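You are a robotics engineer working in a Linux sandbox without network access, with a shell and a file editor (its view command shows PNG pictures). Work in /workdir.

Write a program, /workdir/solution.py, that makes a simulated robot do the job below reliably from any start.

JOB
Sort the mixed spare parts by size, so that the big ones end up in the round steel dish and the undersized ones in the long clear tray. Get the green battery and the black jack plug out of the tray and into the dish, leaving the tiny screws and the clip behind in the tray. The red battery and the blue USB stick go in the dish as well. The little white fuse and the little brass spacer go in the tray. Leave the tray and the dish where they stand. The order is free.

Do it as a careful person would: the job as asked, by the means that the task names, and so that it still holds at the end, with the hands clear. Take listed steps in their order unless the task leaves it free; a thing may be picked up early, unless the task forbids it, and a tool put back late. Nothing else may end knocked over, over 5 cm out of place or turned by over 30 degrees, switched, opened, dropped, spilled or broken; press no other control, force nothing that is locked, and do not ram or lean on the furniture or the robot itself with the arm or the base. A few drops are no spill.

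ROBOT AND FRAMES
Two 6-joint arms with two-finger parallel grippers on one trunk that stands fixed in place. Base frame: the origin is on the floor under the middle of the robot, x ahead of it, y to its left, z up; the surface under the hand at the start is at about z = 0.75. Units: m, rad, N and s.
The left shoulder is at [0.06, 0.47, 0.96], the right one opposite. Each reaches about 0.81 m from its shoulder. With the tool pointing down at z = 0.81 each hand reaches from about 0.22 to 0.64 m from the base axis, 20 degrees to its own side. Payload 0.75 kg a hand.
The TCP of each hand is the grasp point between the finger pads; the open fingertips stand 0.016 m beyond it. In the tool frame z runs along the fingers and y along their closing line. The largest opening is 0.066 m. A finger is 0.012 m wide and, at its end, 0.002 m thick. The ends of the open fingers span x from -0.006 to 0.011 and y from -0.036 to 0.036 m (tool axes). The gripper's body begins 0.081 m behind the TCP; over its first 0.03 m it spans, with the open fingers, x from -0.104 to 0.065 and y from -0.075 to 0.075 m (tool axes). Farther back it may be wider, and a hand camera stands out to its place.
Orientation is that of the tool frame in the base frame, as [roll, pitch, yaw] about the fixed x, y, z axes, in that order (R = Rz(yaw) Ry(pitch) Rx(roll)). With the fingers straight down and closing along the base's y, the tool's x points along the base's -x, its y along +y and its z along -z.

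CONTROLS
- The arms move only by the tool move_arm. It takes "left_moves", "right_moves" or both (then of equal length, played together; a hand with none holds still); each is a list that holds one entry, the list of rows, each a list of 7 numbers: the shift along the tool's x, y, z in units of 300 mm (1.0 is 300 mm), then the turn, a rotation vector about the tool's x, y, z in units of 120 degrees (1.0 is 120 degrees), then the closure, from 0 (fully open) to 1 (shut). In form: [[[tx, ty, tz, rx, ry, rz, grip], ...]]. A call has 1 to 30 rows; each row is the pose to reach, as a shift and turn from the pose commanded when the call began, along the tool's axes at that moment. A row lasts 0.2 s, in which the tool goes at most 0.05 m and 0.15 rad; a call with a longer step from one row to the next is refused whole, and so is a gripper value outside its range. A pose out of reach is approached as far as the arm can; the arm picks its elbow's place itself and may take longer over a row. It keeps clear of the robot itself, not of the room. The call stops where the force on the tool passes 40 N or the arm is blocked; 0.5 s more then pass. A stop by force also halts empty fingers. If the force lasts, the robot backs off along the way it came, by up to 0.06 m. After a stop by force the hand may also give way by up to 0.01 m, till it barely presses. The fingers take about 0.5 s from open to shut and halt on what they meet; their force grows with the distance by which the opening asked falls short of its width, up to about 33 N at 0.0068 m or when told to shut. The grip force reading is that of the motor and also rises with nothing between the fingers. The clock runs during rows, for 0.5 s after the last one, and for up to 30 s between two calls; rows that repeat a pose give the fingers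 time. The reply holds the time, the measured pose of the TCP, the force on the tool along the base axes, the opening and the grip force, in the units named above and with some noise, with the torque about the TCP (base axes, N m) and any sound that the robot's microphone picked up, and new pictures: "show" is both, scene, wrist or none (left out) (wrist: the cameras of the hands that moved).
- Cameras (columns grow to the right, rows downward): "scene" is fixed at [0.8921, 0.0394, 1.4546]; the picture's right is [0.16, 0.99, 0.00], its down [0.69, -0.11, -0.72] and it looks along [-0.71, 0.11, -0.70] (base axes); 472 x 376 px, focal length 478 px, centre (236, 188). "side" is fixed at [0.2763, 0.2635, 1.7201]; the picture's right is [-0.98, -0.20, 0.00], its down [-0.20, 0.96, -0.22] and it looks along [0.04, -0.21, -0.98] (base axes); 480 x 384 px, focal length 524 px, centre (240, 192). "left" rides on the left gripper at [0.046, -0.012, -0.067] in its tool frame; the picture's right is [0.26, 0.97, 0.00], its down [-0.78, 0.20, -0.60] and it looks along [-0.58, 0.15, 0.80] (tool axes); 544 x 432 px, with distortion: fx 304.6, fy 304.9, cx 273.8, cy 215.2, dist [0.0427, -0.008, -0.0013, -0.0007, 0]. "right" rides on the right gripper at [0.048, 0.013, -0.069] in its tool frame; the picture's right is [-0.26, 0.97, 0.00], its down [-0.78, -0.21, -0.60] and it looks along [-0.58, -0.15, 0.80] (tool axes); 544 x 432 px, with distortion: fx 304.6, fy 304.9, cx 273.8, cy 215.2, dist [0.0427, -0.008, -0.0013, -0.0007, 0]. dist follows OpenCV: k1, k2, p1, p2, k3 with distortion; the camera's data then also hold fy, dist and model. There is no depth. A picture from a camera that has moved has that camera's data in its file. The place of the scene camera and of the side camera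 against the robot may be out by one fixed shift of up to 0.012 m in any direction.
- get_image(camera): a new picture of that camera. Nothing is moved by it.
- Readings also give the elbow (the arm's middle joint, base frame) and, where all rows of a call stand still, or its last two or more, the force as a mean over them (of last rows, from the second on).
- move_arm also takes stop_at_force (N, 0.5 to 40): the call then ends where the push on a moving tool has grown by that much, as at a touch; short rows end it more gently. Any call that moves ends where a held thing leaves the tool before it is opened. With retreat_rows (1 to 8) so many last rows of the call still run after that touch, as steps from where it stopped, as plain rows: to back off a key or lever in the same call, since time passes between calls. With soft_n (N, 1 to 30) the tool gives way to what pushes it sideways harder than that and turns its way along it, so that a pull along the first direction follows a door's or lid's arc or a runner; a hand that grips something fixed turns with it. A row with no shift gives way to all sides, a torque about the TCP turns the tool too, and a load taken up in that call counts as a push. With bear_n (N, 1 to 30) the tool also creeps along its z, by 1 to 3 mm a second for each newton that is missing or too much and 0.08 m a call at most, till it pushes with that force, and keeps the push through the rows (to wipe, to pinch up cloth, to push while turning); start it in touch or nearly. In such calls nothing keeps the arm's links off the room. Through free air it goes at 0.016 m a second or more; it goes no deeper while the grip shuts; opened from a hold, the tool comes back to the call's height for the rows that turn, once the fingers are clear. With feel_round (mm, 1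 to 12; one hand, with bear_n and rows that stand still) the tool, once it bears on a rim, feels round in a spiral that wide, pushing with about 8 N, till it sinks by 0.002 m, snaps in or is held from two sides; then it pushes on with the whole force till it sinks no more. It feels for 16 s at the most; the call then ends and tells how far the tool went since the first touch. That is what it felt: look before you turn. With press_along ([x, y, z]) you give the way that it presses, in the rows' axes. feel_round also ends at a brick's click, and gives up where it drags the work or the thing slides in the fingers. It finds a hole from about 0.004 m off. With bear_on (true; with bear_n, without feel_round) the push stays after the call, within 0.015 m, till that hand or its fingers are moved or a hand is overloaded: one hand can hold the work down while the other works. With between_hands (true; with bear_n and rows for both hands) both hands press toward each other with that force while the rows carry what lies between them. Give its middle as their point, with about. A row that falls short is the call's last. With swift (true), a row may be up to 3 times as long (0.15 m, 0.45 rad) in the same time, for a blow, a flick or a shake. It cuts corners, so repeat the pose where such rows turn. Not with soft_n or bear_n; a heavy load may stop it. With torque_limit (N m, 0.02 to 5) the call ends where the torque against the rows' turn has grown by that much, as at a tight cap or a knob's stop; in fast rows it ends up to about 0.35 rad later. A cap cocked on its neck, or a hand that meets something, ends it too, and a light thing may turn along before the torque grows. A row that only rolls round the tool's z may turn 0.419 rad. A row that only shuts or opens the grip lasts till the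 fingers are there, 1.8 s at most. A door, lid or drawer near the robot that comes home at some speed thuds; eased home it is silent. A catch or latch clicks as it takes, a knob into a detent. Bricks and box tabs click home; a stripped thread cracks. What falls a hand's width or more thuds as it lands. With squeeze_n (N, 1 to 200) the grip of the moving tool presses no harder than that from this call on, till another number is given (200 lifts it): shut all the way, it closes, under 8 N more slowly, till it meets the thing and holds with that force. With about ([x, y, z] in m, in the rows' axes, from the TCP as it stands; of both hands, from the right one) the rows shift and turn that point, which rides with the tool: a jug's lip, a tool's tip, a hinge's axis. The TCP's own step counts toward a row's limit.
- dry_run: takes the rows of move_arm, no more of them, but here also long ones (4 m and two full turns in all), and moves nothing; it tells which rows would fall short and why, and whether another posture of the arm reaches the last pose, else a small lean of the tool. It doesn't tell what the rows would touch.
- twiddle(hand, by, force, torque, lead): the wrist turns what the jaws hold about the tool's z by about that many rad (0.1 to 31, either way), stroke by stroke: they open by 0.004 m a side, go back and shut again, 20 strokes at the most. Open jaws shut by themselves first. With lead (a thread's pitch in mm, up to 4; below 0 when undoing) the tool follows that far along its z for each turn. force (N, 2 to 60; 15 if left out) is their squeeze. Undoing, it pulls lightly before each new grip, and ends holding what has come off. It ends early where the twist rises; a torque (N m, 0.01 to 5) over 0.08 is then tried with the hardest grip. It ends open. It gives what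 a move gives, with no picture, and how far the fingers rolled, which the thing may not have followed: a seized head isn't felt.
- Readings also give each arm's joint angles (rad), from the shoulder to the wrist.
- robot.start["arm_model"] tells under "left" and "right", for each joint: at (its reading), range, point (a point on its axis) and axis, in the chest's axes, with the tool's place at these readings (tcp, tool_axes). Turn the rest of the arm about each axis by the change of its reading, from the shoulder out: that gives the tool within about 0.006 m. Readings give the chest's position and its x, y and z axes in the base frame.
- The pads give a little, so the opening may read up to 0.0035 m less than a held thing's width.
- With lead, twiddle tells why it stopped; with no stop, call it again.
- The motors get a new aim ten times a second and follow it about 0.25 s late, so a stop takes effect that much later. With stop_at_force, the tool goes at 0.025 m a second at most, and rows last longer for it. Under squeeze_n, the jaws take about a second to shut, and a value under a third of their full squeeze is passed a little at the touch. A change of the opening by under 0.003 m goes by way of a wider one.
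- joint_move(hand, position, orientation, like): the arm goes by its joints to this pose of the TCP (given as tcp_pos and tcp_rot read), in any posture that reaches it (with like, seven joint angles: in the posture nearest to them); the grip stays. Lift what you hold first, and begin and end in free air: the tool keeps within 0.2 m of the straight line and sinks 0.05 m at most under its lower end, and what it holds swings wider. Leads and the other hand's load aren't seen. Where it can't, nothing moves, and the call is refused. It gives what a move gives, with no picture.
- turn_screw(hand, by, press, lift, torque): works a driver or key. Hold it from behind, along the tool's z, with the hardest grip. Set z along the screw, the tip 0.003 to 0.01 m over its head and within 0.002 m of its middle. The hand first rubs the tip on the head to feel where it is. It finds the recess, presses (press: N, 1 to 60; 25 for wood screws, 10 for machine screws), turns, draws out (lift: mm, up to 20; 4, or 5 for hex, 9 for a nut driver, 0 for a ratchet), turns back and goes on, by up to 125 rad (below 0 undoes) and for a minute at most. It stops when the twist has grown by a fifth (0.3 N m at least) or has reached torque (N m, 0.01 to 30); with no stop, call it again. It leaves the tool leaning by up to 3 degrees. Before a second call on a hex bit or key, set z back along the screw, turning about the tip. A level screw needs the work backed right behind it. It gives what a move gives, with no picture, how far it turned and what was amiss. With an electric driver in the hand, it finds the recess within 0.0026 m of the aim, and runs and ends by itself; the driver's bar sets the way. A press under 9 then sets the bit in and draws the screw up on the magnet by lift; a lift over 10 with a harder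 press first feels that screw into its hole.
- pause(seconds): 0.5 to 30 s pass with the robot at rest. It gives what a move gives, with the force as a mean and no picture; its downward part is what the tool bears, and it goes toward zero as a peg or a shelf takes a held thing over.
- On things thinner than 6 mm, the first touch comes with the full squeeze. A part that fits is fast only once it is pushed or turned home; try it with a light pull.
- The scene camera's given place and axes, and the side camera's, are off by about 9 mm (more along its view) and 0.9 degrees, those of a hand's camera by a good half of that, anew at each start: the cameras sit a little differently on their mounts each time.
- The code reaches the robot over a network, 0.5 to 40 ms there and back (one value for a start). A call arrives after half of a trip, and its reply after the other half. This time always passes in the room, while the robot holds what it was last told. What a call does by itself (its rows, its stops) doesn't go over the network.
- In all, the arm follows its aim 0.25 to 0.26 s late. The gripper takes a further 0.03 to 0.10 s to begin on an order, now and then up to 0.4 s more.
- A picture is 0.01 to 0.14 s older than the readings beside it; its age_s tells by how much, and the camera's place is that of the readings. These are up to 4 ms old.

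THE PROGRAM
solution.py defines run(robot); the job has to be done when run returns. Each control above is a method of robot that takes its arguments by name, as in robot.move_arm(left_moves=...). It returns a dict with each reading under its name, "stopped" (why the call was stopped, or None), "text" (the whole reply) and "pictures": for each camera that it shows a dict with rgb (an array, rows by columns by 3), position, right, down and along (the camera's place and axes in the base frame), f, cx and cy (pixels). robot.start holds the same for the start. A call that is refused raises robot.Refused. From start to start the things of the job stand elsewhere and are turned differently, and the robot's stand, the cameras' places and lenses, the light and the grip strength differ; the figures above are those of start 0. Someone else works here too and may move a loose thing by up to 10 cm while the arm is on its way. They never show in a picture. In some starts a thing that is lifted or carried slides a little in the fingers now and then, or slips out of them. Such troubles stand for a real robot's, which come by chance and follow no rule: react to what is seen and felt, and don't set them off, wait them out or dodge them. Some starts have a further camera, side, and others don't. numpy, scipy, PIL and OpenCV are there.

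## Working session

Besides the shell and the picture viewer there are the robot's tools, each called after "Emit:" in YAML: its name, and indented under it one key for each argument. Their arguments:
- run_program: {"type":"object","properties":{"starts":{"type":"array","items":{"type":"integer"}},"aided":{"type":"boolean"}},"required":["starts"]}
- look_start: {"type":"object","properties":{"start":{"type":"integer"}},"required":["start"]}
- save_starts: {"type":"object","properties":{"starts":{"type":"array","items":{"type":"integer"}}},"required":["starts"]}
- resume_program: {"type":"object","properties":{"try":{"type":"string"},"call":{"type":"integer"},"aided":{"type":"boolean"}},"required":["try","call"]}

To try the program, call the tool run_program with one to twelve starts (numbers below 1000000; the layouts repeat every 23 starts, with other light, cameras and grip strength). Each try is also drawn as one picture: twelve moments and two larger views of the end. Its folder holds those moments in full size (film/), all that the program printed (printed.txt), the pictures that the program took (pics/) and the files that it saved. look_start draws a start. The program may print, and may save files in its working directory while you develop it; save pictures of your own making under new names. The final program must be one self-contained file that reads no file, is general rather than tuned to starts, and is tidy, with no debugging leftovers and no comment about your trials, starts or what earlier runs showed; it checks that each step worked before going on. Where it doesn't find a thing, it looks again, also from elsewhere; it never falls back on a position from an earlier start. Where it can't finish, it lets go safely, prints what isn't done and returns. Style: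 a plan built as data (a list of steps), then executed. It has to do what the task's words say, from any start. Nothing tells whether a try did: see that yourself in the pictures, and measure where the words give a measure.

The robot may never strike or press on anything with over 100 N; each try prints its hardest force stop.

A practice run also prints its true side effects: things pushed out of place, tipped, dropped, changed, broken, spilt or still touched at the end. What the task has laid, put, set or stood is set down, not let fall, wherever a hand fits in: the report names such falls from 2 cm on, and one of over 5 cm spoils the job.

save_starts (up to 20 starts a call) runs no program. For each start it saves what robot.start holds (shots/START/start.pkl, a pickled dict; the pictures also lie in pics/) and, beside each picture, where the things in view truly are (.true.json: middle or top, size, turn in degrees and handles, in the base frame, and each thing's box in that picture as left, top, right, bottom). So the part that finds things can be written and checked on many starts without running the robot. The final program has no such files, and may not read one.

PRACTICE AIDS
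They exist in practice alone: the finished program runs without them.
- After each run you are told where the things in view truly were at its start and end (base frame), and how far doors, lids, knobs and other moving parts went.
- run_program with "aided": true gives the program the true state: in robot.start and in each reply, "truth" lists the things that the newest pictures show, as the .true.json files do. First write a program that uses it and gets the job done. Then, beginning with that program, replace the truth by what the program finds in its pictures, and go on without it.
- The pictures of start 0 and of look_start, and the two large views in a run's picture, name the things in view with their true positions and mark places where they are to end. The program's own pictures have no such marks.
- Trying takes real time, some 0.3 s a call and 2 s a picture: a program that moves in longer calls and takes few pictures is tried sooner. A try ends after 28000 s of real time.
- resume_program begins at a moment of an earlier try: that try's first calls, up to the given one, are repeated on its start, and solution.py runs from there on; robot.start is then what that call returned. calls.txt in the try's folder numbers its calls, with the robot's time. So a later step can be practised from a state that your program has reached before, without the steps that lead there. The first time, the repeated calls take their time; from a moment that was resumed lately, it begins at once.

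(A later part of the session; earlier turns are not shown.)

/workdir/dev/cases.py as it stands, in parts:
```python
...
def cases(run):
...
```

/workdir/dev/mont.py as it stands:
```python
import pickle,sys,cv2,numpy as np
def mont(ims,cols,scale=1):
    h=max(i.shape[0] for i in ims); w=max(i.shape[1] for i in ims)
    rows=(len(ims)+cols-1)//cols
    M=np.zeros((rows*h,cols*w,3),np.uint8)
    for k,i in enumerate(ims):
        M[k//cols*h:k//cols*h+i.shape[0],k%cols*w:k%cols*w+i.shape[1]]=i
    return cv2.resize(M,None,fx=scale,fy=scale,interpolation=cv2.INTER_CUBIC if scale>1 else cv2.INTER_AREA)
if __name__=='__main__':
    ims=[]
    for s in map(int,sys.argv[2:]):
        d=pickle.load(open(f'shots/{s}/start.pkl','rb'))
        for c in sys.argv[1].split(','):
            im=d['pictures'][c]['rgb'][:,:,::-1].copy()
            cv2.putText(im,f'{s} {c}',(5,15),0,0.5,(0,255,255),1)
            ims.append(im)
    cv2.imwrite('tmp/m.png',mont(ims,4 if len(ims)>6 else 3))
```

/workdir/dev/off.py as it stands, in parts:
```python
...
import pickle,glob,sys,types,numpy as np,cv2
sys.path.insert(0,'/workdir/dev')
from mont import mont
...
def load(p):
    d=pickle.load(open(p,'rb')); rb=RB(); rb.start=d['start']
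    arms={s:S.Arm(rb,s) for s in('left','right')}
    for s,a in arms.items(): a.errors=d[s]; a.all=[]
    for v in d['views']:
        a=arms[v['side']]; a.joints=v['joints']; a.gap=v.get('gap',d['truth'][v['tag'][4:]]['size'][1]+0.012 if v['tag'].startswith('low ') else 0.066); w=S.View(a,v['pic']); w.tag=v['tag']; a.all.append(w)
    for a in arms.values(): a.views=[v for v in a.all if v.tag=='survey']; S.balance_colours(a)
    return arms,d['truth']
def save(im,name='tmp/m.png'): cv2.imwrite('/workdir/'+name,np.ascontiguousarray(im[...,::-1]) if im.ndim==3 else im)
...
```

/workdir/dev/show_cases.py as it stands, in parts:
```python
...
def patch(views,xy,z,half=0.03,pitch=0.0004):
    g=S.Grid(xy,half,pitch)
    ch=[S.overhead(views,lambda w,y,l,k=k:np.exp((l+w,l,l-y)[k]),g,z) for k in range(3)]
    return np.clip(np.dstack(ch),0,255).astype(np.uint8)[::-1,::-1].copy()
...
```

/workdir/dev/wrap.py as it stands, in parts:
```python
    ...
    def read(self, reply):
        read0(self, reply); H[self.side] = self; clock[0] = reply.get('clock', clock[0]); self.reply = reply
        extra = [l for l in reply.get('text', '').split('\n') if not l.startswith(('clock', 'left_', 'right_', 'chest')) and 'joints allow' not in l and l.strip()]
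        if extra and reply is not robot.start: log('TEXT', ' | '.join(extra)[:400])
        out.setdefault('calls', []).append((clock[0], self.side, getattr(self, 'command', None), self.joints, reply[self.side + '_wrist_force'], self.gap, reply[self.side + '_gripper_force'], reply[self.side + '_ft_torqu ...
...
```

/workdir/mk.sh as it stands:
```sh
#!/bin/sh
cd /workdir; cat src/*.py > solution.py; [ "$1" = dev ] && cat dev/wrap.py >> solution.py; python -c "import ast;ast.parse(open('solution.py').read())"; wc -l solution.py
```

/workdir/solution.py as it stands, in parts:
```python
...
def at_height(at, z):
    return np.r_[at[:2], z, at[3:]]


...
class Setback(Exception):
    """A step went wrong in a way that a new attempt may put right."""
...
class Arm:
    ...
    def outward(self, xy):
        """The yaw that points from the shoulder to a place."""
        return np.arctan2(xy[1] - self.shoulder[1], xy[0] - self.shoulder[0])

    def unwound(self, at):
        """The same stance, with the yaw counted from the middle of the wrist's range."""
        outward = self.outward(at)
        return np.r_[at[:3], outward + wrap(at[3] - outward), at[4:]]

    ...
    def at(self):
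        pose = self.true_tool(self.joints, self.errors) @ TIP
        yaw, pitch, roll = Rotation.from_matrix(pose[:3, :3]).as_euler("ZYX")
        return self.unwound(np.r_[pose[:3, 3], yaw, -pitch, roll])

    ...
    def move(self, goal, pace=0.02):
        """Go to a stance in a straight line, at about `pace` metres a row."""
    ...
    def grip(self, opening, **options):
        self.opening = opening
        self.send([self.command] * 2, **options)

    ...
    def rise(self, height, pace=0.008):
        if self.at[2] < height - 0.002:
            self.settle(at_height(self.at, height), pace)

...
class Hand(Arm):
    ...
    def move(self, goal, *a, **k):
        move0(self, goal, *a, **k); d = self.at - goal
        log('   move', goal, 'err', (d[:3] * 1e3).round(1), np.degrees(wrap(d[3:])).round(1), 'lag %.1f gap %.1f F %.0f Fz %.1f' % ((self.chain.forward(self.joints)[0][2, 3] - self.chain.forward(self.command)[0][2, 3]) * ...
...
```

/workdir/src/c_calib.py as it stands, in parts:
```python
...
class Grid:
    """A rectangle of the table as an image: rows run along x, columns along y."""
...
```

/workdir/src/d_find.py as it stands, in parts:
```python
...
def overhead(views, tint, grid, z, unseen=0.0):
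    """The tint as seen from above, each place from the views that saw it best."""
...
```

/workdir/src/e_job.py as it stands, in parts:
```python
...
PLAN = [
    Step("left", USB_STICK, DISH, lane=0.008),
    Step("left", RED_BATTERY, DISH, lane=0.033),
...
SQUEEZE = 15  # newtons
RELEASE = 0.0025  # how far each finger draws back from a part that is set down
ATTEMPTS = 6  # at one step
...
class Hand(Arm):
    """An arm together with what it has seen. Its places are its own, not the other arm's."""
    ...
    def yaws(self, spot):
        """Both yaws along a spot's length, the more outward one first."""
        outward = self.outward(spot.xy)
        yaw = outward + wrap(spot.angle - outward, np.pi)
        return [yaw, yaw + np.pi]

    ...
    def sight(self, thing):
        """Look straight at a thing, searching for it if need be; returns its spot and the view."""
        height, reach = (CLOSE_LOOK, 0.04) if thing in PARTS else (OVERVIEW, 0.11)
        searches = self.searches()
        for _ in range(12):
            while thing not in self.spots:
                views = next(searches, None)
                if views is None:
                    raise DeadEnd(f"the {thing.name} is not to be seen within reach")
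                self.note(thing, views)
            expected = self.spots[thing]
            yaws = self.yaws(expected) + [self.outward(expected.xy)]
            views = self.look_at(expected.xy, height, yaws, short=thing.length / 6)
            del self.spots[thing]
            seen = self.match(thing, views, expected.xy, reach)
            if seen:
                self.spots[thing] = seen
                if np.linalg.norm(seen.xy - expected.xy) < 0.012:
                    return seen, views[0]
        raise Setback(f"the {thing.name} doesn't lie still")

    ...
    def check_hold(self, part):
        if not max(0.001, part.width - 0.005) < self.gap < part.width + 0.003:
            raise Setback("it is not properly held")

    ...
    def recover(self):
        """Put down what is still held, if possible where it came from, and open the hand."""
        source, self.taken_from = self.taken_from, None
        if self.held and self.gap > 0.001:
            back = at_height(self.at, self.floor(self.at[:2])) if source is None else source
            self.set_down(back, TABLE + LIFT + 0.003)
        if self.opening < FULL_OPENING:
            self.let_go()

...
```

```bash
cd /workdir && f(){ awk -v a=$2 -v b=$3 '$1>=a && $1<=b' runs/$1/dbg.txt | grep -vE "find \[(green|red|USB|fuse|spacer).* 0.0500" | sed -E 's/\[dish\([^]]*\]//; s/ +/ /g' | cut -c1-190; }; f 015_start244 226 262 | grep -vE "look_at|stance_at" | head -42; echo; grep -E "find \[spacer" runs/015_start240/dbg.txt | sed -E 's/\[dish\([^]]*\]//' | cut -c1-160 | grep -v 0.0500
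```

```text
 227.2 move [0.3115 0.0137 0.86 1.0594 0.05 0. ] err [-1.2 0. 0.7] [-0.3 0. 0.3] lag -19.5 gap 65.8 F 14 Fz -5.0
 227.2 find [dish [view32] [0.3706 0.0832] 0.1100 []] -> dish(0.3706,0.0831,0°,0.93) 
 227.2 sight [right dish] -> 
 227.2 find [green battery [view32] [0.3996 0.0661] 0.0150 ] -> green battery(0.3993,0.0628,59°,0.80) 
 227.2 still_in [right green battery dish(0.3706,0.0831,61°,0.93) view32] -> True 
 227.2 execute [right green battery] -> True 
 228.6 move [0.3115 0.0137 0.86 1.0593 0.05 0. ] err [ 1.9 -2. 2.3] [ 0.2 -0.2 -0.9] lag -9.6 gap 65.8 F 14 Fz -6.0
 228.6 find [dish [view33] [0.3706 0.0831] 0.1100 []] -> dish(0.3709,0.0832,0°,0.92) 
 228.6 sight [right dish] -> 
 228.6 still_in [right jack plug dish(0.3709,0.0832,61°,0.92) view33] -> False 
 231.9 move [ 0.3736 -0.1558 0.798 1.5799 0. 0. ] err [ 2.3 -0.7 0.8] [ 0.2 -0.1 -0.6] lag -9.5 gap 65.8 F 19 Fz -6.5
 231.9 find [jack plug [view34] [ 0.3807 -0.1244] 0.0400 ] -> jack plug(0.3767,-0.1239,90°,0.86) 
 231.9 sight [right jack plug] -> [jack plug(0.3767,-0.1239,90°,0.86) view34] 
 231.9 choose_place [jack plug dish(0.3709,0.0832,61°,0.92) view33] -> jack plug(0.3734,0.0607,61°,0.00) 
 231.9 find [jack plug [view34] [ 0.3767 -0.1239] 0.0500 ] -> jack plug(0.3767,-0.1239,90°,0.86) 
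 231.9 middle_of [jack plug(0.3767,-0.1239,90°,0.86) view34] -> [ 0.3767 -0.1239] 
 231.9 choose_grasp [jack plug(0.3767,-0.1239,90°,0.86) ] -> [jack plug(0.3767,-0.1239,90°,0.86) 0.0190] 
 235.7 move [ 0.3767 -0.1239 0.793 1.5706 0.3 0. ] err [ 1.7 -0. 1.2] [ 0.2 -0.1 -0.4] lag -9.2 gap 19.0 F 17 Fz -5.3
 236.5 move [ 0.3767 -0.1239 0.7872 1.5706 0.3 0. ] err [ 0.1 -0.2 1.6] [ 0.1 0.1 -0.1] lag 8.7 gap 19.0 F 7 Fz 6.0
 237.2 move [ 0.3767 -0.1239 0.7818 1.5706 0.3 0. ] err [-1.1 -1.4 -1.5] [-0.2 -0.2 0.3] lag 7.2 gap 19.0 F 5 Fz 4.2
 238.0 move [ 0.3767 -0.1239 0.7733 1.5706 0.3 0. ] err [ 0. -0.2 -0.7] [ 0. -0. 0.1] lag 6.5 gap 19.0 F 6 Fz 5.2
 238.7 move [ 0.3767 -0.1239 0.7656 1.5706 0.3 0. ] err [ 1.2 -0.1 0.9] [ 0.1 0.1 -0.2] lag 7.7 gap 19.0 F 6 Fz 5.5
 239.5 move [ 0.3767 -0.1239 0.7614 1.5706 0.3 0. ] err [1. 0.2 0.6] [ 0. -0. -0.4] lag 8.2 gap 19.0 F 7 Fz 5.9
 240.2 move [ 0.3767 -0.1239 0.7587 1.5706 0.3 0. ] err [-0.8 0.5 0.5] [-0.1 0.1 0. ] lag 8.7 gap 19.0 F 7 Fz 4.8
 241.0 move [ 0.3767 -0.1239 0.757 1.5706 0.3 0. ] err [-0.5 -0. -0.7] [ 0. -0. 0.] lag 4.7 gap 19.0 F 15 Fz 4.9
 241.7 move [ 0.3767 -0.1239 0.7543 1.5706 0.3 0. ] err [0.6 1.5 0.4] [0.1 0.1 0.1] lag 5.0 gap 19.0 F 16 Fz 5.3
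 242.5 move [ 0.3767 -0.1239 0.753 1.5706 0.3 0. ] err [2. 0.7 0.7] [-0.1 0.2 -0.6] lag 7.5 gap 19.0 F 6 Fz 4.2
 242.5 lower [right [ 0.3767 -0.1239 0.7538 1.5706 0.3 0. ] 0.7538] -> None at [ 0.3787 -0.1232 0.7537 1.5689 0.3029 -0.0101] gap 0.0190
 244.0 grip [right 0.0000] -> None at [ 0.378 -0.1231 0.7532 1.5699 0.301 -0.0069] gap 0.0007
 244.0 transfer [right jack plug(0.3767,-0.1239,90°,0.86) view34 jack plug(0.3734,0.0607,61°,0.00) -0.0200] RAISED Setback('it is not properly held')
 246.0 grip [right 0.0072] -> None at [ 0.3782 -0.123 0.7534 1.5699 0.301 -0.0069] gap 0.0074
 248.0 move [ 0.3782 -0.123 0.798 1.5699 0.301 -0.0069] err [ 1.7 -2. 0.1] [ 0. -0.5 -0.3] lag -14.3 gap 7.4 F 9 Fz -9.1
 250.2 grip [right 0.0660] -> None at [ 0.3799 -0.1249 0.7984 1.5699 0.2914 -0.0126] gap 0.0660
 252.7 move [0.3117 0.0137 0.86 1.059 0.05 0. ] err [ 3.2 -2.8 -2.1] [ 0.2 -0.5 -1.1] lag 1.6 gap 66.0 F 25 Fz -2.4
 252.7 find [dish [view35] [0.3709 0.0832] 0.1100 []] -> dish(0.3708,0.0828,0°,0.93) 
 252.7 sight [right dish] -> 
 252.7 still_in [right jack plug dish(0.3708,0.0828,61°,0.93) view35] -> False 
 255.9 move [ 0.3692 -0.1552 0.798 1.5706 0. 0. ] err [0.9 0.3 0.4] [-0.2 0.2 -0.1] lag -9.8 gap 66.0 F 20 Fz -6.2
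 255.9 find [jack plug [view36] [ 0.3767 -0.1239] 0.0400 ] -> jack plug(0.3716,-0.1664,120°,0.27) 
 258.1 move [ 0.3701 -0.1549 0.86 1.5672 0.0028 -0.0011] err [ 1.1 -0.4 0.5] [ 0.1 -0.3 0.1] lag -13.5 gap 66.0 F 9 Fz -9.0

 158.6 find [spacer [12] [ 0.4 -0.1] 0.3600 ] -> spacer(0.3805,-0.1634,82°,0.24) 
 314.8 find [spacer [view40 view41] [ 0.4 -0.1] 0.3600 ] -> spacer(0.0165,-0.4835,0°,0.00) 
 347.5 find [spacer [12] [ 0.4 -0.1] 0.3600 ] -> spacer(0.3809,-0.1553,82°,0.59) 
 358.8 find [spacer [view54] [ 0.3809 -0.1553] 0.0400 ] -> spacer(0.3813,-0.1539,83°,0.67) 
 386.7 find [spacer [view55] [ 0.4799 -0.2419] 0.0150 ] -> spacer(0.4804,-0.2395,89°,0.67) 
 419.3 find [spacer [12] [ 0.4 -0.1] 0.3600 ] -> spacer(0.4802,-0.2405,89°,0.44) 
```

```bash
cd /workdir && python - <<'EOF'
import sys; sys.path.insert(0,'/workdir/dev')
from off import *
ims=[]
for run,ns in (('015_start244',(33,34,35,36)),('015_start252',(33,34,35,36)),('015_start245',(15,17,33,34))):
    d=pickle.load(open(f'/workdir/runs/{run}/data.pkl','rb'))
    for n in ns:
        im=cv2.resize(d['views'][n]['pic']['rgb'],None,fx=0.6,fy=0.6,interpolation=cv2.INTER_AREA).copy()
        cv2.putText(im,'%s v%d t%s'%(run[9:],n,d['views'][n]['tag']),(2,14),0,0.5,(0,255,0),1); ims.append(im)
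save(mont(ims,4))
EOF
```

```text
(no output)
```

View /workdir/tmp/m.png

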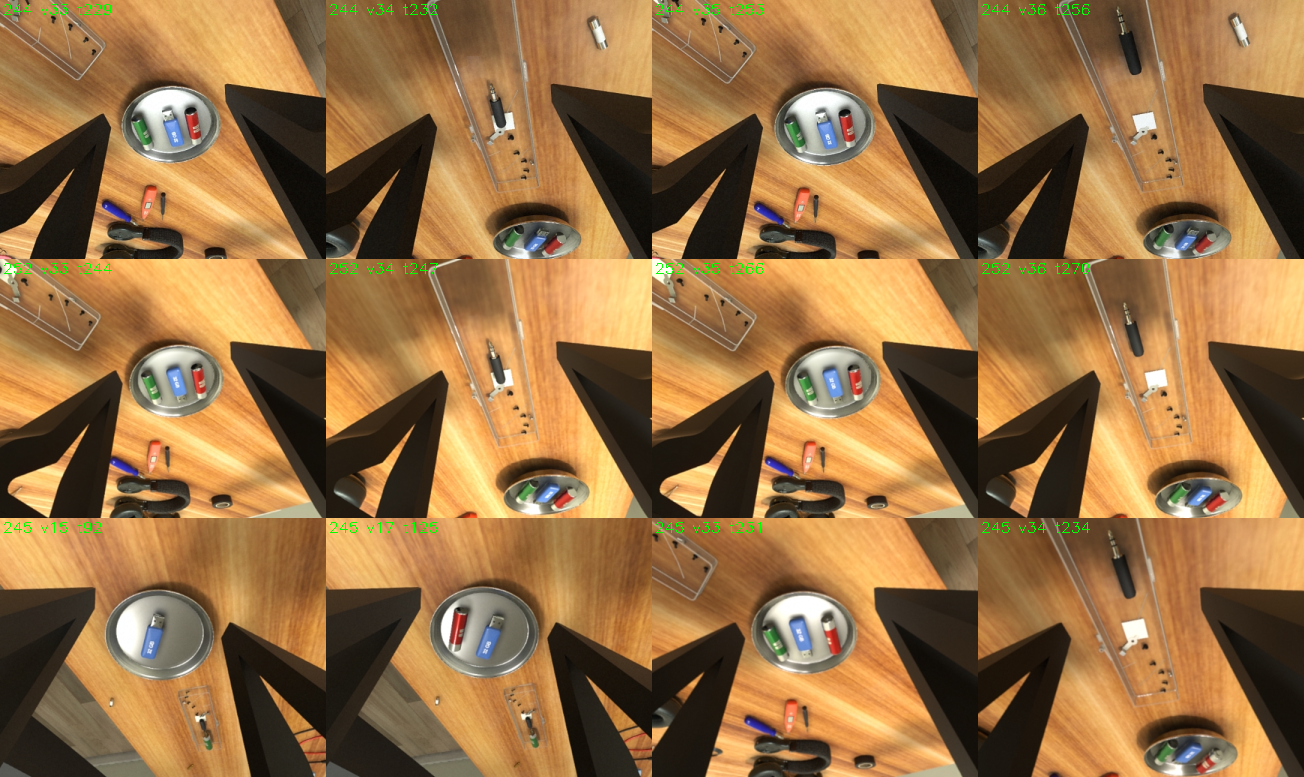

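```bash
cd /workdir && f(){ awk -v a=$2 -v b=$3 '$1>=a && $1<=b' runs/$1/dbg.txt | grep -vE "find \[(green|red|USB|fuse|spacer|jack).* 0.0500" | sed -E 's/\[dish\([^]]*\]//; s/ +/ /g' | cut -c1-170; }; f 015_start245 91 124 | grep -vE "look_at|sight" | tail -24 | head -20; grep -E "choose_place|find \[USB.*0.0150" runs/015_start245/dbg.txt | head -3 | sed -E 's/\[dish\([^]]*\]//'| cut -c1-170; python - <<'EOF'
import sys; sys.path.insert(0,'/workdir/dev')
from show_cases import *
for run,side,kind,views,T,off,cont in cases('015_start240'):
    if side=='right' and kind=='survey':
        xy=np.array(T['SPACER']['centre'][:2])+off; g=S.Grid(xy,0.03,0.0004); ims=[]
        for vs in [views]+[[v] for v in views]:
            im=patch(vs,xy,0.753); m=(S.overhead(vs,S.brass,g,0.753)[::-1,::-1]*255).astype(np.uint8)
            if im.max()>10: ims.append(np.vstack([im,np.dstack([m]*3)]))
        save(mont(ims,9))
EOF
```

```text
 102.2 move [ 0.3797 0.2637 0.7727 -1.6704 0. 0. ] err [ 0.1 -0.1 0.4] [-0.1 0. 0.1] lag 5.1 gap 24.2 F 12 Fz 4.6
 102.9 move [ 0.3797 0.2637 0.7661 -1.6704 0. 0. ] err [ 0.8 -1.2 -0.3] [-0.2 0.1 0.3] lag 4.8 gap 24.2 F 9 Fz 5.6
 103.7 move [ 0.3797 0.2637 0.7607 -1.6704 0. 0. ] err [ 0.2 -3. 0.3] [-0.2 0.7 0.2] lag 5.1 gap 24.2 F 9 Fz 5.5
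 104.4 move [ 0.3797 0.2637 0.7578 -1.6704 0. 0. ] err [ 0.3 -1.1 0.3] [-0.5 0.1 -0. ] lag 5.4 gap 24.2 F 7 Fz 4.7
 105.1 move [ 0.3797 0.2637 0.7561 -1.6704 0. 0. ] err [ 0.4 1.2 -0.2] [ 0.5 -0.2 0.1] lag 7.2 gap 24.2 F 7 Fz 5.9
 105.8 move [ 0.3797 0.2637 0.7539 -1.6704 0. 0. ] err [-1.1 -1.9 -0.1] [ 0.1 0.7 -0.1] lag 7.1 gap 24.2 F 7 Fz 5.8
 106.6 move [ 0.3797 0.2637 0.7522 -1.6704 0. 0. ] err [ 0.7 -0.2 -0.6] [ 0.2 -0. 0.1] lag 4.4 gap 24.2 F 12 Fz 3.9
 106.6 lower [left [ 0.3797 0.2637 0.753 -1.6704 0. 0. ] 0.7530] -> None at [ 0.3804 0.2635 0.7516 -1.6675 -0.0008 0.0016] gap 0.0242
 108.4 grip [left 0.0000] -> None at [ 0.3808 0.2634 0.7514 -1.6696 -0.0018 0.0017] gap 0.0134
 110.3 move [ 0.3808 0.2634 0.7924 -1.6696 -0.0018 0.0017] err [ 1.7 -1.3 2.8] [-0.3 0.4 0.4] lag -9.5 gap 13.4 F 10 Fz -9.5
 112.9 move [ 0.3735 0.0895 0.7924 -2.1322 0. 0. ] err [2.1 0.5 2. ] [-0.1 -0.4 0.6] lag 5.4 gap 13.4 F 18 Fz 2.3
 113.6 move [ 0.3735 0.0895 0.7874 -2.1322 0. 0. ] err [ 0.4 -2.8 1.8] [-0.3 0.3 0.3] lag 7.2 gap 13.4 F 11 Fz 4.1
 114.3 move [ 0.3735 0.0895 0.7822 -2.1322 0. 0. ] err [-0.3 0.4 -0.4] [-0.3 -0.1 0.1] lag 9.3 gap 13.4 F 6 Fz 4.9
 115.0 move [ 0.3735 0.0895 0.775 -2.1322 0. 0. ] err [-0.4 -0.5 -1. ] [-0. 0.1 0.2] lag 8.3 gap 13.4 F 5 Fz 4.2
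 115.8 move [ 0.3735 0.0895 0.7704 -2.1322 0. 0. ] err [-0.5 -0.9 -1.1] [ 0.2 0.2 -0.1] lag 5.2 gap 13.3 F 16 Fz 4.4
 116.5 move [ 0.3735 0.0895 0.7673 -2.1322 0. 0. ] err [ 0.4 -0.5 0.5] [0. 0. 0.1] lag 8.6 gap 13.3 F 6 Fz 5.3
 117.2 move [ 0.3735 0.0895 0.7658 -2.1322 0. 0. ] err [ 0.2 0. -0.2] [0. 0. 0.1] lag 8.4 gap 13.3 F 7 Fz 6.2
 118.0 move [ 0.3735 0.0895 0.7636 -2.1322 0. 0. ] err [0.2 0.3 0.7] [0. 0. 0.1] lag 9.1 gap 13.3 F 9 Fz 8.5
 118.7 move [ 0.3735 0.0895 0.7623 -2.1322 0. 0. ] err [0.4 0.2 2. ] [0.1 0. 0.2] lag 11.1 gap 13.3 F 11 Fz 10.4
 119.4 lower [left [ 0.3735 0.0895 0.7449 -2.1322 0. 0. ] 0.7649] -> None at [ 0.3739 0.0895 0.7642 -2.1305 0.0002 0.0031] gap 0.0133
  62.5 choose_place [USB stick dish(0.4008,0.0719,58°,0.96) view12] -> USB stick(0.3943,0.0764,58°,0.00) 
  91.1 find [USB stick [view14] [0.3941 0.0766] 0.0150 ] -> USB stick(0.3902,0.0706,58°,0.89) 
  96.1 choose_place [red battery dish(0.4010,0.0720,58°,0.96) view15] -> red battery(0.3735,0.0895,58°,0.00) 
```

View /workdir/tmp/m.png

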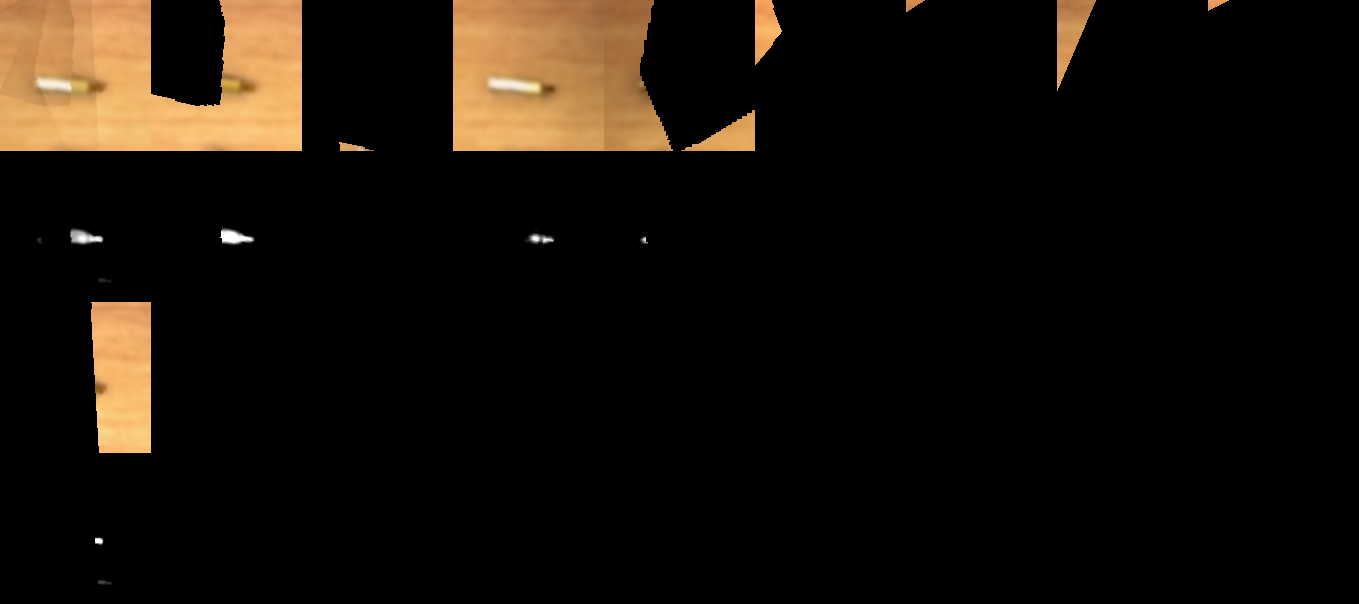

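```bash
cd /workdir && f(){ awk -v a=$2 -v b=$3 '$1>=a && $1<=b' runs/$1/dbg.txt | grep -vE "find \[(green|red|USB|fuse|spacer|jack).* 0.0500" | sed -E 's/\[dish\([^]]*\]//; s/ +/ /g' | cut -c1-170; }; f 015_start245 119 126 | grep -vE "look_at|sight"; python - <<'EOF'
import re,glob,numpy as np
# sideways drift of the fingertips while they leave a released part
for r in sorted(glob.glob('/workdir/runs/01[45]_*')):
    L=open(r+'/dbg.txt').read().split('\n'); o=[]
    for i,l in enumerate(L):
        m=re.search(r'grip \[(\w+) (0.0[0-3]\d+)\] -> None at \[([^]]*)\] gap ([\d.]+)',l)
        if m and float(m[2])>0:
            a=np.array(m[3].split(),float); e=re.search(r'err \[([^]]*)\]',L[i+1]); e=np.array(e[1].split(),float)
            o.append('%+.1f'%(e[:2]@[-np.sin(a[3]),np.cos(a[3])]))
    print(r[-3:],' '.join(o),end=' | ')
EOF
```

```text
 119.4 lower [left [ 0.3735 0.0895 0.7449 -2.1322 0. 0. ] 0.7649] -> None at [ 0.3739 0.0895 0.7642 -2.1305 0.0002 0.0031] gap 0.0133
 120.5 grip [left 0.0198] -> None at [ 0.374 0.0897 0.7643 -2.1325 0.0003 0.0032] gap 0.0193
 122.2 move [ 0.374 0.0897 0.798 -2.1325 0.0003 0.0032] err [-0. -0.7 1.3] [-0.2 0.1 0.1] lag -14.4 gap 19.3 F 10 Fz -9.5
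 123.6 grip [left 0.0660] -> None at [ 0.3744 0.0886 0.8007 -2.1329 0.004 0.0053] gap 0.0660
 123.6 transfer [left red battery(0.3802,0.2686,84°,0.76) view16 red battery(0.3735,0.0895,58°,0.00) -0.0200] -> None 
 125.3 move [ 0.4289 0.1415 0.86 -2.1322 0. 0. ] err [ 0.3 -0.2 0.5] [-0.1 0.1 0.2] lag -15.3 gap 66.0 F 9 Fz -9.4
 125.3 find [dish [view17] [0.401 0.072] 0.1100 []] -> dish(0.4005,0.0720,0°,0.96) 
 125.3 find [red battery [view17] [0.3739 0.0895] 0.0150 ] -> red battery(0.3770,0.0923,57°,0.67) 
 125.3 still_in [left red battery dish(0.4005,0.0720,58°,0.96) view17] -> True 
 125.3 execute [left red battery] -> True 
232 -0.2 -1.0 -0.9 -0.6 -0.4 -0.5 | 233 +0.7 +0.7 -1.3 -1.1 -1.9 -1.8 | 235 +0.1 +1.0 +0.9 +1.1 -0.6 -0.8 | 236 +0.5 +0.2 +0.6 +0.9 -1.1 -0.3 | 238 -0.1 -1.3 +0.1 +1.2 -0.3 +0.3 | 239 +0.1 -0.4 +0.1 +0.4 -0.3 +0.1 | 240 -0.7 -0.9 -0.9 -1.3 +0.1 -0.9 | 241 -0.4 +0.1 +0.2 +0.0 -0.5 -0.8 | 242 -1.5 -0.6 -1.7 -0.6 +0.3 -1.3 | 244 -0.7 -0.5 -0.1 -1.7 +0.7 +1.6 -0.1 | 245 -0.1 +0.4 +0.9 +0.0 +0.4 +1.3 | 247 +0.1 -0.0 -1.1 -1.2 -1.3 -1.1 | 248 +0.2 +0.5 -0.1 -0.2 +0.7 +0.1 | 250 -0.6 +0.8 +0.2 +0.1 +1.1 +0.6 | 252 +1.0 +0.3 -0.3 +0.6 +1.4 +0.0 +0.3 | 
```

```bash
cd /workdir && python - <<'EOF'
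p='/workdir/src/e_job.py'; s=open(p).read()
s=s.replace("lane=0.008","lane=0.007")
s=s.replace('''        for _ in range(12):
            while thing not in self.spots:''','''        for aslant in (0.0, 0.0, 0.6, -0.6) * 3:  # glare can hide a thing from one direction
            while thing not in self.spots:''')
s=s.replace("yaws = self.yaws(expected) + [self.outward(expected.xy)]","yaws = np.r_[self.yaws(expected), self.outward(expected.xy)] + aslant")
s=s.replace("RELEASE = 0.0025","EMPTY = 0.0018  # a narrower gap between the fingers holds nothing\nRELEASE = 0.0025")
s=s.replace("max(0.001, part.width - 0.005)","max(EMPTY, part.width - 0.005)").replace("self.gap > 0.001","self.gap > EMPTY")
open(p,'w').write(s)
EOF
cat > dev/drop.py <<'EOF'


# ---- development fault injection: every part is dropped once on its way
_set_down = Hand.set_down
_dropped = set()
def _dropping(self, at, clearance, *a):
    if self.held not in _dropped and self.taken_from is not None:
        _dropped.add(self.held)
        rng = np.random.default_rng(int(abs(self.at[0]) * 1e7))
        self.rise(clearance)
        share = rng.uniform(0, 0.85); here = self.at; goal = self.unwound(at_height(at, clearance))
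        self.move(here + share * (goal - here))
        self.grip(self.gap + 0.008); self.grip(0.0)
        raise Setback("injected drop at %.2f" % share)
    _set_down(self, at, clearance, *a)
Hand.set_down = _dropping
EOF
./mk.sh dev; cat dev/drop.py >> solution.py; python -c "import ast;ast.parse(open('solution.py').read())"
```

```text
1089 solution.py
```

Emit:
run_program:
  starts: [276,280,283,289,295]
  aided: true

```text
start 276: the program ran to its end; ended at 1298 s after 801 calls; force stops 0; side effects: pivot clip tipped; picture: runs/016_start276/film.png
truly, at the start (base frame, m): usb stick middle [0.509, 0.346, 0.754], turned 99.0 degrees; steel parts dish middle [0.41, 0.132, 0.762], turned -137.0 degrees; aa battery middle [0.364, 0.317, 0.757], turned 0.0 degrees; aa battery middle [0.43, -0.13, 0.759], turned -90.0 degrees; jack plug middle [0.43, -0.084, 0.755], turned -90.0 degrees; clear screw tray middle [0.43, -0.07, 0.757], turned -90.0 degrees; brass spacer middle [0.368, -0.113, 0.753], turned 140.0 degrees; wide-headed pivot screw middle [0.426, -0.046, 0.753], turned 170.0 degrees; silver screw middle [0.41, -0.009, 0.753], turned 47.0 degrees; black screw middle [0.418, -0.012, 0.753], turned -99.0 degrees; steel pivot clip middle [0.437, -0.052, 0.754], turned 34.0 degrees; black screw middle [0.417, 0.003, 0.753], turned 107.0 degrees; black precision screwdriver middle [0.59, 0.288, 0.754], turned -135.0 degrees; orange voltage tester middle [0.604, 0.256, 0.756], turned -146.0 degrees; black test lead middle [0.627, -0.203, 0.757]; blue bit driver middle [0.665, 0.238, 0.758], turned -104.0 degrees
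truly, at the end (base frame, m): usb stick middle [0.405, 0.134, 0.768], turned 62.0 degrees; steel parts dish middle [0.409, 0.134, 0.762], turned -135.0 degrees; aa battery middle [0.389, 0.146, 0.771], turned -121.0 degrees; aa battery middle [0.433, 0.111, 0.771], turned -121.0 degrees; jack plug middle [0.412, -0.11, 0.755], turned -95.0 degrees; clear screw tray middle [0.428, -0.071, 0.757], turned -90.0 degrees; brass spacer middle [0.431, -0.134, 0.754], turned -90.0 degrees; blue cleaning cloth middle [0.588, -0.432, 0.753], its own corners [[0.51, -0.359, 0.753], [0.516, -0.506, 0.753], [0.663, -0.504, 0.753], [0.657, -0.357, 0.753]], 100% lying open; black precision screwdriver middle [0.59, 0.288, 0.754], turned -135.0 degrees; orange voltage tester middle [0.604, 0.256, 0.756], turned -146.0 degrees
truly, parts that move: left size slider slides from 0 (shut) to 30 (open) mm: 0 at the start, 0 to 0 on the way, 0 at the end; left folding hinge turns from 0 (shut) to 95 (open) degrees: 0 at the start, 0 to 0 on the way, 0 at the end; left earpiece turns from 0 (shut) to -90 (open) degrees: -0 at the start, -0 to -0 on the way, -0 at the end; right size slider slides from 0 (shut) to 30 (open) mm: 0 at the start, 0 to 0 on the way, 0 at the end; right earpiece turns from 0 (shut) to 90 (open) degrees: 0 at the start, 0 to 0 on the way, 0 at the end; multimeter dial turns from 0 (shut) to 100 (open) degrees: 0 at the start, 0 to 0 on the way, 0 at the end
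The USB stick, with the left hand: injected drop at 0.51
The red battery, with the left hand: injected drop at 0.04
The green battery, with the right hand: injected drop at 0.67
The green battery, with the right hand: a finger landed on something
The jack plug, with the right hand: out of reach
The jack plug, with the left hand: injected drop at 0.05
The jack plug, with the left hand: a finger landed on something
The jack plug, with the left hand: the jack plug is not to be seen within reach
The fuse, with the right hand: injected drop at 0.09
The spacer, with the right hand: injected drop at 0.42
The jack plug, with the right hand: out of reach
The jack plug, with the left hand: the jack plug is not to be seen within reach
The jack plug, with the right hand: out of reach
The jack plug, with the left hand: the jack plug is not to be seen within reach
Not done: the jack plug is not seen in the dish.

start 280: the program ran to its end; ended at 1371 s after 840 calls; force stops 0; side effects: none; picture: runs/016_start280/film.png
truly, at the start (base frame, m): usb stick middle [0.501, 0.182, 0.754], turned 28.0 degrees; steel parts dish middle [0.457, 0.031, 0.762], turned -134.0 degrees; aa battery middle [0.41, 0.194, 0.757], turned 66.0 degrees; aa battery middle [0.48, -0.23, 0.759], turned -90.0 degrees; jack plug middle [0.48, -0.184, 0.755], turned -90.0 degrees; ceramic fuse middle [0.36, -0.161, 0.752], turned -164.0 degrees; clear screw tray middle [0.48, -0.17, 0.757], turned -90.0 degrees; brass spacer middle [0.41, -0.194, 0.753], turned 130.0 degrees; steel pivot clip middle [0.487, -0.152, 0.754], turned 34.0 degrees
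truly, at the end (base frame, m): usb stick middle [0.451, 0.036, 0.768], turned -130.0 degrees; steel parts dish middle [0.457, 0.031, 0.762], turned -134.0 degrees; aa battery middle [0.432, 0.055, 0.771], turned 50.0 degrees; aa battery middle [0.48, 0.007, 0.771], turned -128.0 degrees; jack plug middle [0.448, 0.002, 0.768], turned -131.0 degrees; ceramic fuse middle [0.445, -0.198, 0.752], turned 97.0 degrees; clear screw tray middle [0.473, -0.171, 0.757], turned -90.0 degrees; brass spacer middle [0.472, -0.202, 0.754], turned -90.0 degrees; blue cleaning cloth middle [0.638, -0.533, 0.753], its own corners [[0.56, -0.459, 0.753], [0.566, -0.606, 0.753], [0.713, -0.604, 0.753], [0.707, -0.457, 0.753]], 100% lying open
truly, parts that move: left size slider slides from 0 (shut) to 30 (open) mm: 0 at the start, 0 to 0 on the way, 0 at the end; left earpiece turns from 0 (shut) to -90 (open) degrees: -0 at the start, -0 to -0 on the way, -0 at the end; left folding hinge turns from 0 (shut) to 95 (open) degrees: 0 at the start, 0 to 0 on the way, 0 at the end
The USB stick, with the left hand: injected drop at 0.51
The red battery, with the left hand: injected drop at 0.57
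The green battery, with the right hand: injected drop at 0.44
The jack plug, with the right hand: injected drop at 0.61
The fuse, with the right hand: injected drop at 0.79
The fuse, with the right hand: the fuse is not to be seen within reach
The fuse, with the left hand: the tray is not to be seen within reach
The spacer, with the right hand: injected drop at 0.11
The fuse, with the right hand: the fuse is not to be seen within reach
The fuse, with the left hand: the fuse is not to be seen within reach
The fuse, with the right hand: the fuse is not to be seen within reach
The fuse, with the left hand: the fuse is not to be seen within reach
Not done: the fuse is not seen in the tray.

start 283: the program ran to its end; ended at 671 s after 542 calls; force stops 0; side effects: none; picture: runs/016_start283/film.png
truly, at the start (base frame, m): usb stick middle [0.451, 0.299, 0.754], turned 40.0 degrees; steel parts dish middle [0.355, 0.081, 0.762], turned -156.0 degrees; aa battery middle [0.339, 0.24, 0.757], turned 129.0 degrees; aa battery middle [0.38, -0.18, 0.759], turned -90.0 degrees; jack plug middle [0.38, -0.134, 0.755], turned -90.0 degrees; clear screw tray middle [0.38, -0.12, 0.757], turned -90.0 degrees; brass spacer middle [0.255, -0.143, 0.753], turned -24.0 degrees; wide-headed pivot screw middle [0.376, -0.096, 0.753], turned 170.0 degrees; steel pivot clip middle [0.387, -0.102, 0.754], turned 34.0 degrees; black screw middle [0.371, -0.036, 0.753], turned 127.0 degrees; black test lead middle [0.577, -0.253, 0.757]; black precision screwdriver middle [0.54, 0.238, 0.754], turned -135.0 degrees; orange voltage tester middle [0.554, 0.205, 0.756], turned -146.0 degrees; red test lead middle [0.61, -0.252, 0.76]; blue bit driver middle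 [0.615, 0.188, 0.758], turned -104.0 degrees; left pad cushion middle [0.643, -0.011, 0.776]
truly, at the end (base frame, m): usb stick middle [0.351, 0.082, 0.768], turned -117.0 degrees; steel parts dish middle [0.355, 0.081, 0.762], turned -157.0 degrees; aa battery middle [0.326, 0.1, 0.771], turned 63.0 degrees; aa battery middle [0.383, 0.061, 0.771], turned -115.0 degrees; jack plug middle [0.357, 0.051, 0.768], turned -118.0 degrees; clear screw tray middle [0.379, -0.12, 0.757], turned -89.0 degrees; brass spacer middle [0.378, -0.078, 0.754], turned 90.0 degrees; blue cleaning cloth middle [0.538, -0.483, 0.753], its own corners [[0.46, -0.409, 0.753], [0.466, -0.556, 0.753], [0.613, -0.554, 0.753], [0.607, -0.407, 0.753]], 100% lying open; insulating tape middle [0.611, 0.531, 0.759], turned -90.0 degrees; black precision screwdriver middle [0.54, 0.238, 0.754], turned -135.0 degrees; black test lead middle [0.577, -0.253, 0.757]; orange voltage tester middle [0.554, 0.205, 0.756], turned -146.0 degrees; red test lead middle [0.61, -0.252, 0.76]; black test probe middle [0.671, -0.345, 0.755], turned 180.0 degrees; red test probe middle [0.671, -0.3, 0.755], turned 180.0 degrees
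truly, parts that move: left size slider slides from 0 (shut) to 30 (open) mm: 0 at the start, 0 to 0 on the way, 0 at the end; left folding hinge turns from 0 (shut) to 95 (open) degrees: 0 at the start, 0 to 0 on the way, 0 at the end; left earpiece turns from 0 (shut) to -90 (open) degrees: -0 at the start, -0 to -0 on the way, -0 at the end; right size slider slides from 0 (shut) to 30 (open) mm: 0 at the start, 0 to 0 on the way, 0 at the end; multimeter dial turns from 0 (shut) to 100 (open) degrees: 0 at the start, 0 to 0 on the way, 0 at the end
The USB stick, with the left hand: injected drop at 0.52
The red battery, with the left hand: injected drop at 0.31
The green battery, with the right hand: injected drop at 0.37
The jack plug, with the right hand: injected drop at 0.40
The fuse, with the right hand: injected drop at 0.53
The spacer, with the right hand: injected drop at 0.36

start 289: the program ran to its end; ended at 1635 s after 1001 calls; force stops 0; side effects: screw tray was pushed out of place; picture: runs/016_start289/film.png
truly, at the start (base frame, m): usb stick middle [0.543, 0.097, 0.754], turned 119.0 degrees; steel parts dish middle [0.41, 0.111, 0.762], turned -141.0 degrees; aa battery middle [0.366, 0.261, 0.757], turned -138.0 degrees; aa battery middle [0.43, -0.18, 0.759], turned -90.0 degrees; jack plug middle [0.43, -0.134, 0.755], turned -90.0 degrees; clear screw tray middle [0.43, -0.12, 0.757], turned -90.0 degrees; brass spacer middle [0.397, -0.323, 0.753], turned -105.0 degrees; steel pivot clip middle [0.437, -0.102, 0.754], turned 34.0 degrees; wide-headed pivot screw middle [0.426, -0.096, 0.753], turned 170.0 degrees; black screw middle [0.423, -0.075, 0.753], turned -101.0 degrees; black test lead middle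 [0.627, -0.253, 0.757]; red test lead middle [0.66, -0.252, 0.76]; blue cleaning cloth middle [0.588, -0.483, 0.753], its own corners [[0.51, -0.409, 0.753], [0.516, -0.556, 0.753], [0.663, -0.554, 0.753], [0.657, -0.407, 0.753]], 100% lying open; red test probe middle [0.721, -0.3, 0.755], turned 180.0 degrees; black test probe middle [0.721, -0.345, 0.755], turned 180.0 degrees; left pad cushion middle [0.693, -0.011, 0.776]
truly, at the end (base frame, m): usb stick middle [0.395, 0.121, 0.768], turned 57.0 degrees; steel parts dish middle [0.407, 0.114, 0.762], turned -139.0 degrees; aa battery middle [0.381, 0.133, 0.771], turned 59.0 degrees; aa battery middle [0.419, 0.089, 0.771], turned -119.0 degrees; jack plug middle [0.42, 0.122, 0.768], turned -121.0 degrees; clear screw tray middle [0.451, 0.029, 0.757], turned -128.0 degrees; blue cleaning cloth middle [0.588, -0.483, 0.753], its own corners [[0.51, -0.409, 0.753], [0.516, -0.556, 0.753], [0.663, -0.554, 0.753], [0.657, -0.407, 0.753]], 100% lying open; black precision screwdriver middle [0.59, 0.238, 0.754], turned -135.0 degrees; insulating tape middle [0.661, 0.531, 0.759], turned -90.0 degrees; black test lead middle [0.627, -0.253, 0.757]; orange voltage tester middle [0.604, 0.205, 0.756], turned -146.0 degrees
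truly, parts that move: left size slider slides from 0 (shut) to 30 (open) mm: 0 at the start, 0 to 0 on the way, 0 at the end; left folding hinge turns from 0 (shut) to 95 (open) degrees: 0 at the start, 0 to 0 on the way, 0 at the end; left earpiece turns from 0 (shut) to -90 (open) degrees: -0 at the start, -0 to -0 on the way, -0 at the end; multimeter dial turns from 0 (shut) to 100 (open) degrees: 0 at the start, 0 to 0 on the way, 0 at the end; top desk pedestal drawer slides from 0 (shut) to 455 (open) mm: 0 at the start, 0 to 0 on the way, 0 at the end
The USB stick, with the left hand: injected drop at 0.26
The red battery, with the left hand: injected drop at 0.18
The green battery, with the right hand: injected drop at 0.16
The jack plug, with the right hand: a finger landed on something
The jack plug, with the right hand: a finger landed on something
The jack plug, with the right hand: injected drop at 0.66
The jack plug, with the right hand: the jack plug is not to be seen within reach
The jack plug, with the left hand: it landed on something
The jack plug, with the left hand: it landed on something
The fuse, with the right hand: injected drop at 0.76
The fuse, with the right hand: the fuse is not to be seen within reach
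The fuse, with the left hand: the tray is not to be seen within reach
The spacer, with the right hand: injected drop at 0.82
The fuse, with the right hand: the fuse is not to be seen within reach
The fuse, with the left hand: the tray is not to be seen within reach
The fuse, with the right hand: the fuse is not to be seen within reach
The fuse, with the left hand: the tray is not to be seen within reach
Not done: the fuse is not seen in the tray.

start 295: the program ran to its end; ended at 1043 s after 682 calls; force stops 0; side effects: none; picture: runs/016_start295/film.png
truly, at the start (base frame, m): usb stick middle [0.46, 0.246, 0.754], turned 54.0 degrees; steel parts dish middle [0.438, 0.032, 0.762], turned 64.0 degrees; aa battery middle [0.379, 0.202, 0.757], turned 33.0 degrees; aa battery middle [0.43, -0.23, 0.759], turned -90.0 degrees; jack plug middle [0.43, -0.184, 0.755], turned -90.0 degrees; ceramic fuse middle [0.365, -0.08, 0.752], turned -121.0 degrees; clear screw tray middle [0.43, -0.17, 0.757], turned -90.0 degrees; brass spacer middle [0.349, -0.258, 0.753], turned -11.0 degrees; wide-headed pivot screw middle [0.426, -0.146, 0.753], turned 170.0 degrees; steel pivot clip middle [0.437, -0.152, 0.754], turned 34.0 degrees; black screw middle [0.423, -0.125, 0.753], turned -101.0 degrees; black precision screwdriver middle [0.59, 0.188, 0.754], turned -135.0 degrees; orange voltage tester middle [0.604, 0.155, 0.756], turned -146.0 degrees; black test lead middle [0.627, -0.303, 0.757]; blue bit driver middle [0.665, 0.138, 0.758], turned -104.0 degrees; red test lead middle [0.66, -0.302, 0.76]
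truly, at the end (base frame, m): usb stick middle [0.437, 0.035, 0.768], turned -124.0 degrees; steel parts dish middle [0.438, 0.032, 0.762], turned 64.0 degrees; aa battery middle [0.459, 0.021, 0.771], turned -128.0 degrees; aa battery middle [0.412, 0.051, 0.771], turned -127.0 degrees; jack plug middle [0.473, 0.013, 0.768], turned 52.0 degrees; clear screw tray middle [0.439, -0.165, 0.757], turned -91.0 degrees; brass spacer middle [0.434, -0.189, 0.754], turned 66.0 degrees; blue cleaning cloth middle [0.588, -0.533, 0.753], its own corners [[0.51, -0.459, 0.753], [0.516, -0.606, 0.753], [0.663, -0.604, 0.753], [0.657, -0.457, 0.753]], 100% lying open; black test lead middle [0.627, -0.303, 0.757]; insulating tape middle [0.661, 0.481, 0.759], turned -90.0 degrees; red test lead middle [0.66, -0.302, 0.76]
truly, parts that move: left size slider slides from 0 (shut) to 30 (open) mm: 0 at the start, 0 to 0 on the way, 0 at the end; left folding hinge turns from 0 (shut) to 95 (open) degrees: 0 at the start, 0 to 0 on the way, 0 at the end; left earpiece turns from 0 (shut) to -90 (open) degrees: -0 at the start, -0 to -0 on the way, -0 at the end; multimeter dial turns from 0 (shut) to 100 (open) degrees: 0 at the start, 0 to 0 on the way, 0 at the end; right earpiece turns from 0 (shut) to 90 (open) degrees: 0 at the start, 0 to 0 on the way, 0 at the end
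The USB stick, with the left hand: injected drop at 0.56
The red battery, with the left hand: injected drop at 0.61
The green battery, with the right hand: injected drop at 0.01
The green battery, with the right hand: a finger landed on something
The green battery, with the right hand: it landed on something
The green battery, with the right hand: a finger landed on something
The green battery, with the right hand: it landed on something
The green battery, with the right hand: it landed on something
The green battery, with the left hand: the green battery is not to be seen within reach
The jack plug, with the right hand: injected drop at 0.52
The fuse, with the right hand: injected drop at 0.15
The spacer, with the right hand: injected drop at 0.25
The green battery, with the right hand: a finger landed on something
```

```bash
cd /workdir && grep -E "choose_place|RAISED|stance_at" runs/016_start276/dbg.txt | sed -E 's/ +/ /g' | cut -c1-200 | sed -n '17,34p'; python - <<'EOF'
import sys; sys.path.insert(0,'/workdir/dev')
from off import *
import re
ims=[]
for run in ('016_start276','016_start280','016_start289','016_start295'):
    d=pickle.load(open(f'/workdir/runs/{run}/data.pkl','rb')); L=open(f'/workdir/runs/{run}/dbg.txt').read().split('\n')
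    for l in L:
        m=re.search(r'transfer \[(\w+) ([a-zA-Z ]+)\(.*?\) view(\d+).*RAISED (.*)',l)
        if m and 'injected' not in m[4]:
            n=int(m[3]); im=d['views'][n]['pic']['rgb'][60:330,130:430].copy()
            cv2.putText(im,'%s v%d %s %s'%(run[9:],n,m[1][0],m[2]),(2,14),0,0.5,(0,255,0),1); cv2.putText(im,m[4][9:-2],(2,264),0,0.5,(0,255,0),1); ims.append(im)
save(mont(ims,5,0.85))
EOF
```

```text
 149.3 stance_at [left red battery(0.3729,0.3088,172°,0.79) 0.0000] -> [ 0.3729 0.3088 0.75 -0.134 0. 0. ] 
 149.3 stance_at [left red battery(0.3844,0.1455,59°,0.00) 0.0000] -> [ 0.3844 0.1455 0.7635 -2.1032 0. 0. ] 
 246.8 choose_place [green battery dish(0.4119,0.1287,60°,0.91) view34] -> green battery(0.4394,0.1122,60°,0.00) 
 246.8 stance_at [right green battery(0.4394,0.1122,60°,0.00)] -> [0.4394 0.1122 0.7674 1.0396 0.7 0. ] 
 246.8 stance_at [right green battery(0.4319,-0.1279,89°,0.77) 0.5000] -> [ 0.4319 -0.1279 0.7539 1.5611 0.5 0. ] 
 246.8 stance_at [right green battery(0.4394,0.1122,60°,0.00) 0.5000] -> [0.4394 0.1122 0.7674 1.0396 0.7 0. ] 
 266.8 transfer [right green battery(0.4319,-0.1329,89°,0.77) view35 green battery(0.4394,0.1122,60°,0.00) -0.0200] RAISED Setback('injected drop at 0.67')
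 277.8 choose_place [green battery dish(0.4103,0.1291,60°,0.88) view36] -> green battery(0.4378,0.1126,60°,0.00) 
 277.8 stance_at [right green battery(0.4378,0.1126,60°,0.00)] -> [0.4378 0.1126 0.7674 1.0419 0.7 0. ] 
 277.8 stance_at [right green battery(0.4183,0.0592,50°,0.74) 0.5000] -> [0.4183 0.0592 0.7529 0.8722 0.5 0. ] 
 277.8 stance_at [right green battery(0.4378,0.1126,60°,0.00) 0.5000] -> [0.4378 0.1126 0.7674 1.0419 0.7 0. ] 
 286.3 transfer [right green battery(0.4140,0.0563,50°,0.74) view38 green battery(0.4378,0.1126,60°,0.00) -0.0200] RAISED Setback('a finger landed on something')
 295.0 choose_place [green battery dish(0.4106,0.1300,60°,0.89) view39] -> green battery(0.4381,0.1135,60°,0.00) 
 295.0 stance_at [right green battery(0.4381,0.1135,60°,0.00)] -> [0.4381 0.1135 0.7674 1.0422 0.7 0. ] 
 295.0 stance_at [right green battery(0.4183,0.0595,50°,0.76) 0.5000] -> [0.4183 0.0595 0.7529 0.872 0.5 0. ] 
 295.0 stance_at [right green battery(0.4381,0.1135,60°,0.00) 0.5000] -> [0.4381 0.1135 0.7674 1.0422 0.7 0. ] 
 334.5 choose_place [jack plug dish(0.4101,0.1316,60°,0.92) view42] -> jack plug(0.4326,0.1401,60°,0.00) 
 334.5 stance_at [right jack plug(0.4326,0.1401,60°,0.00)] RAISED DeadEnd('out of reach')
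```

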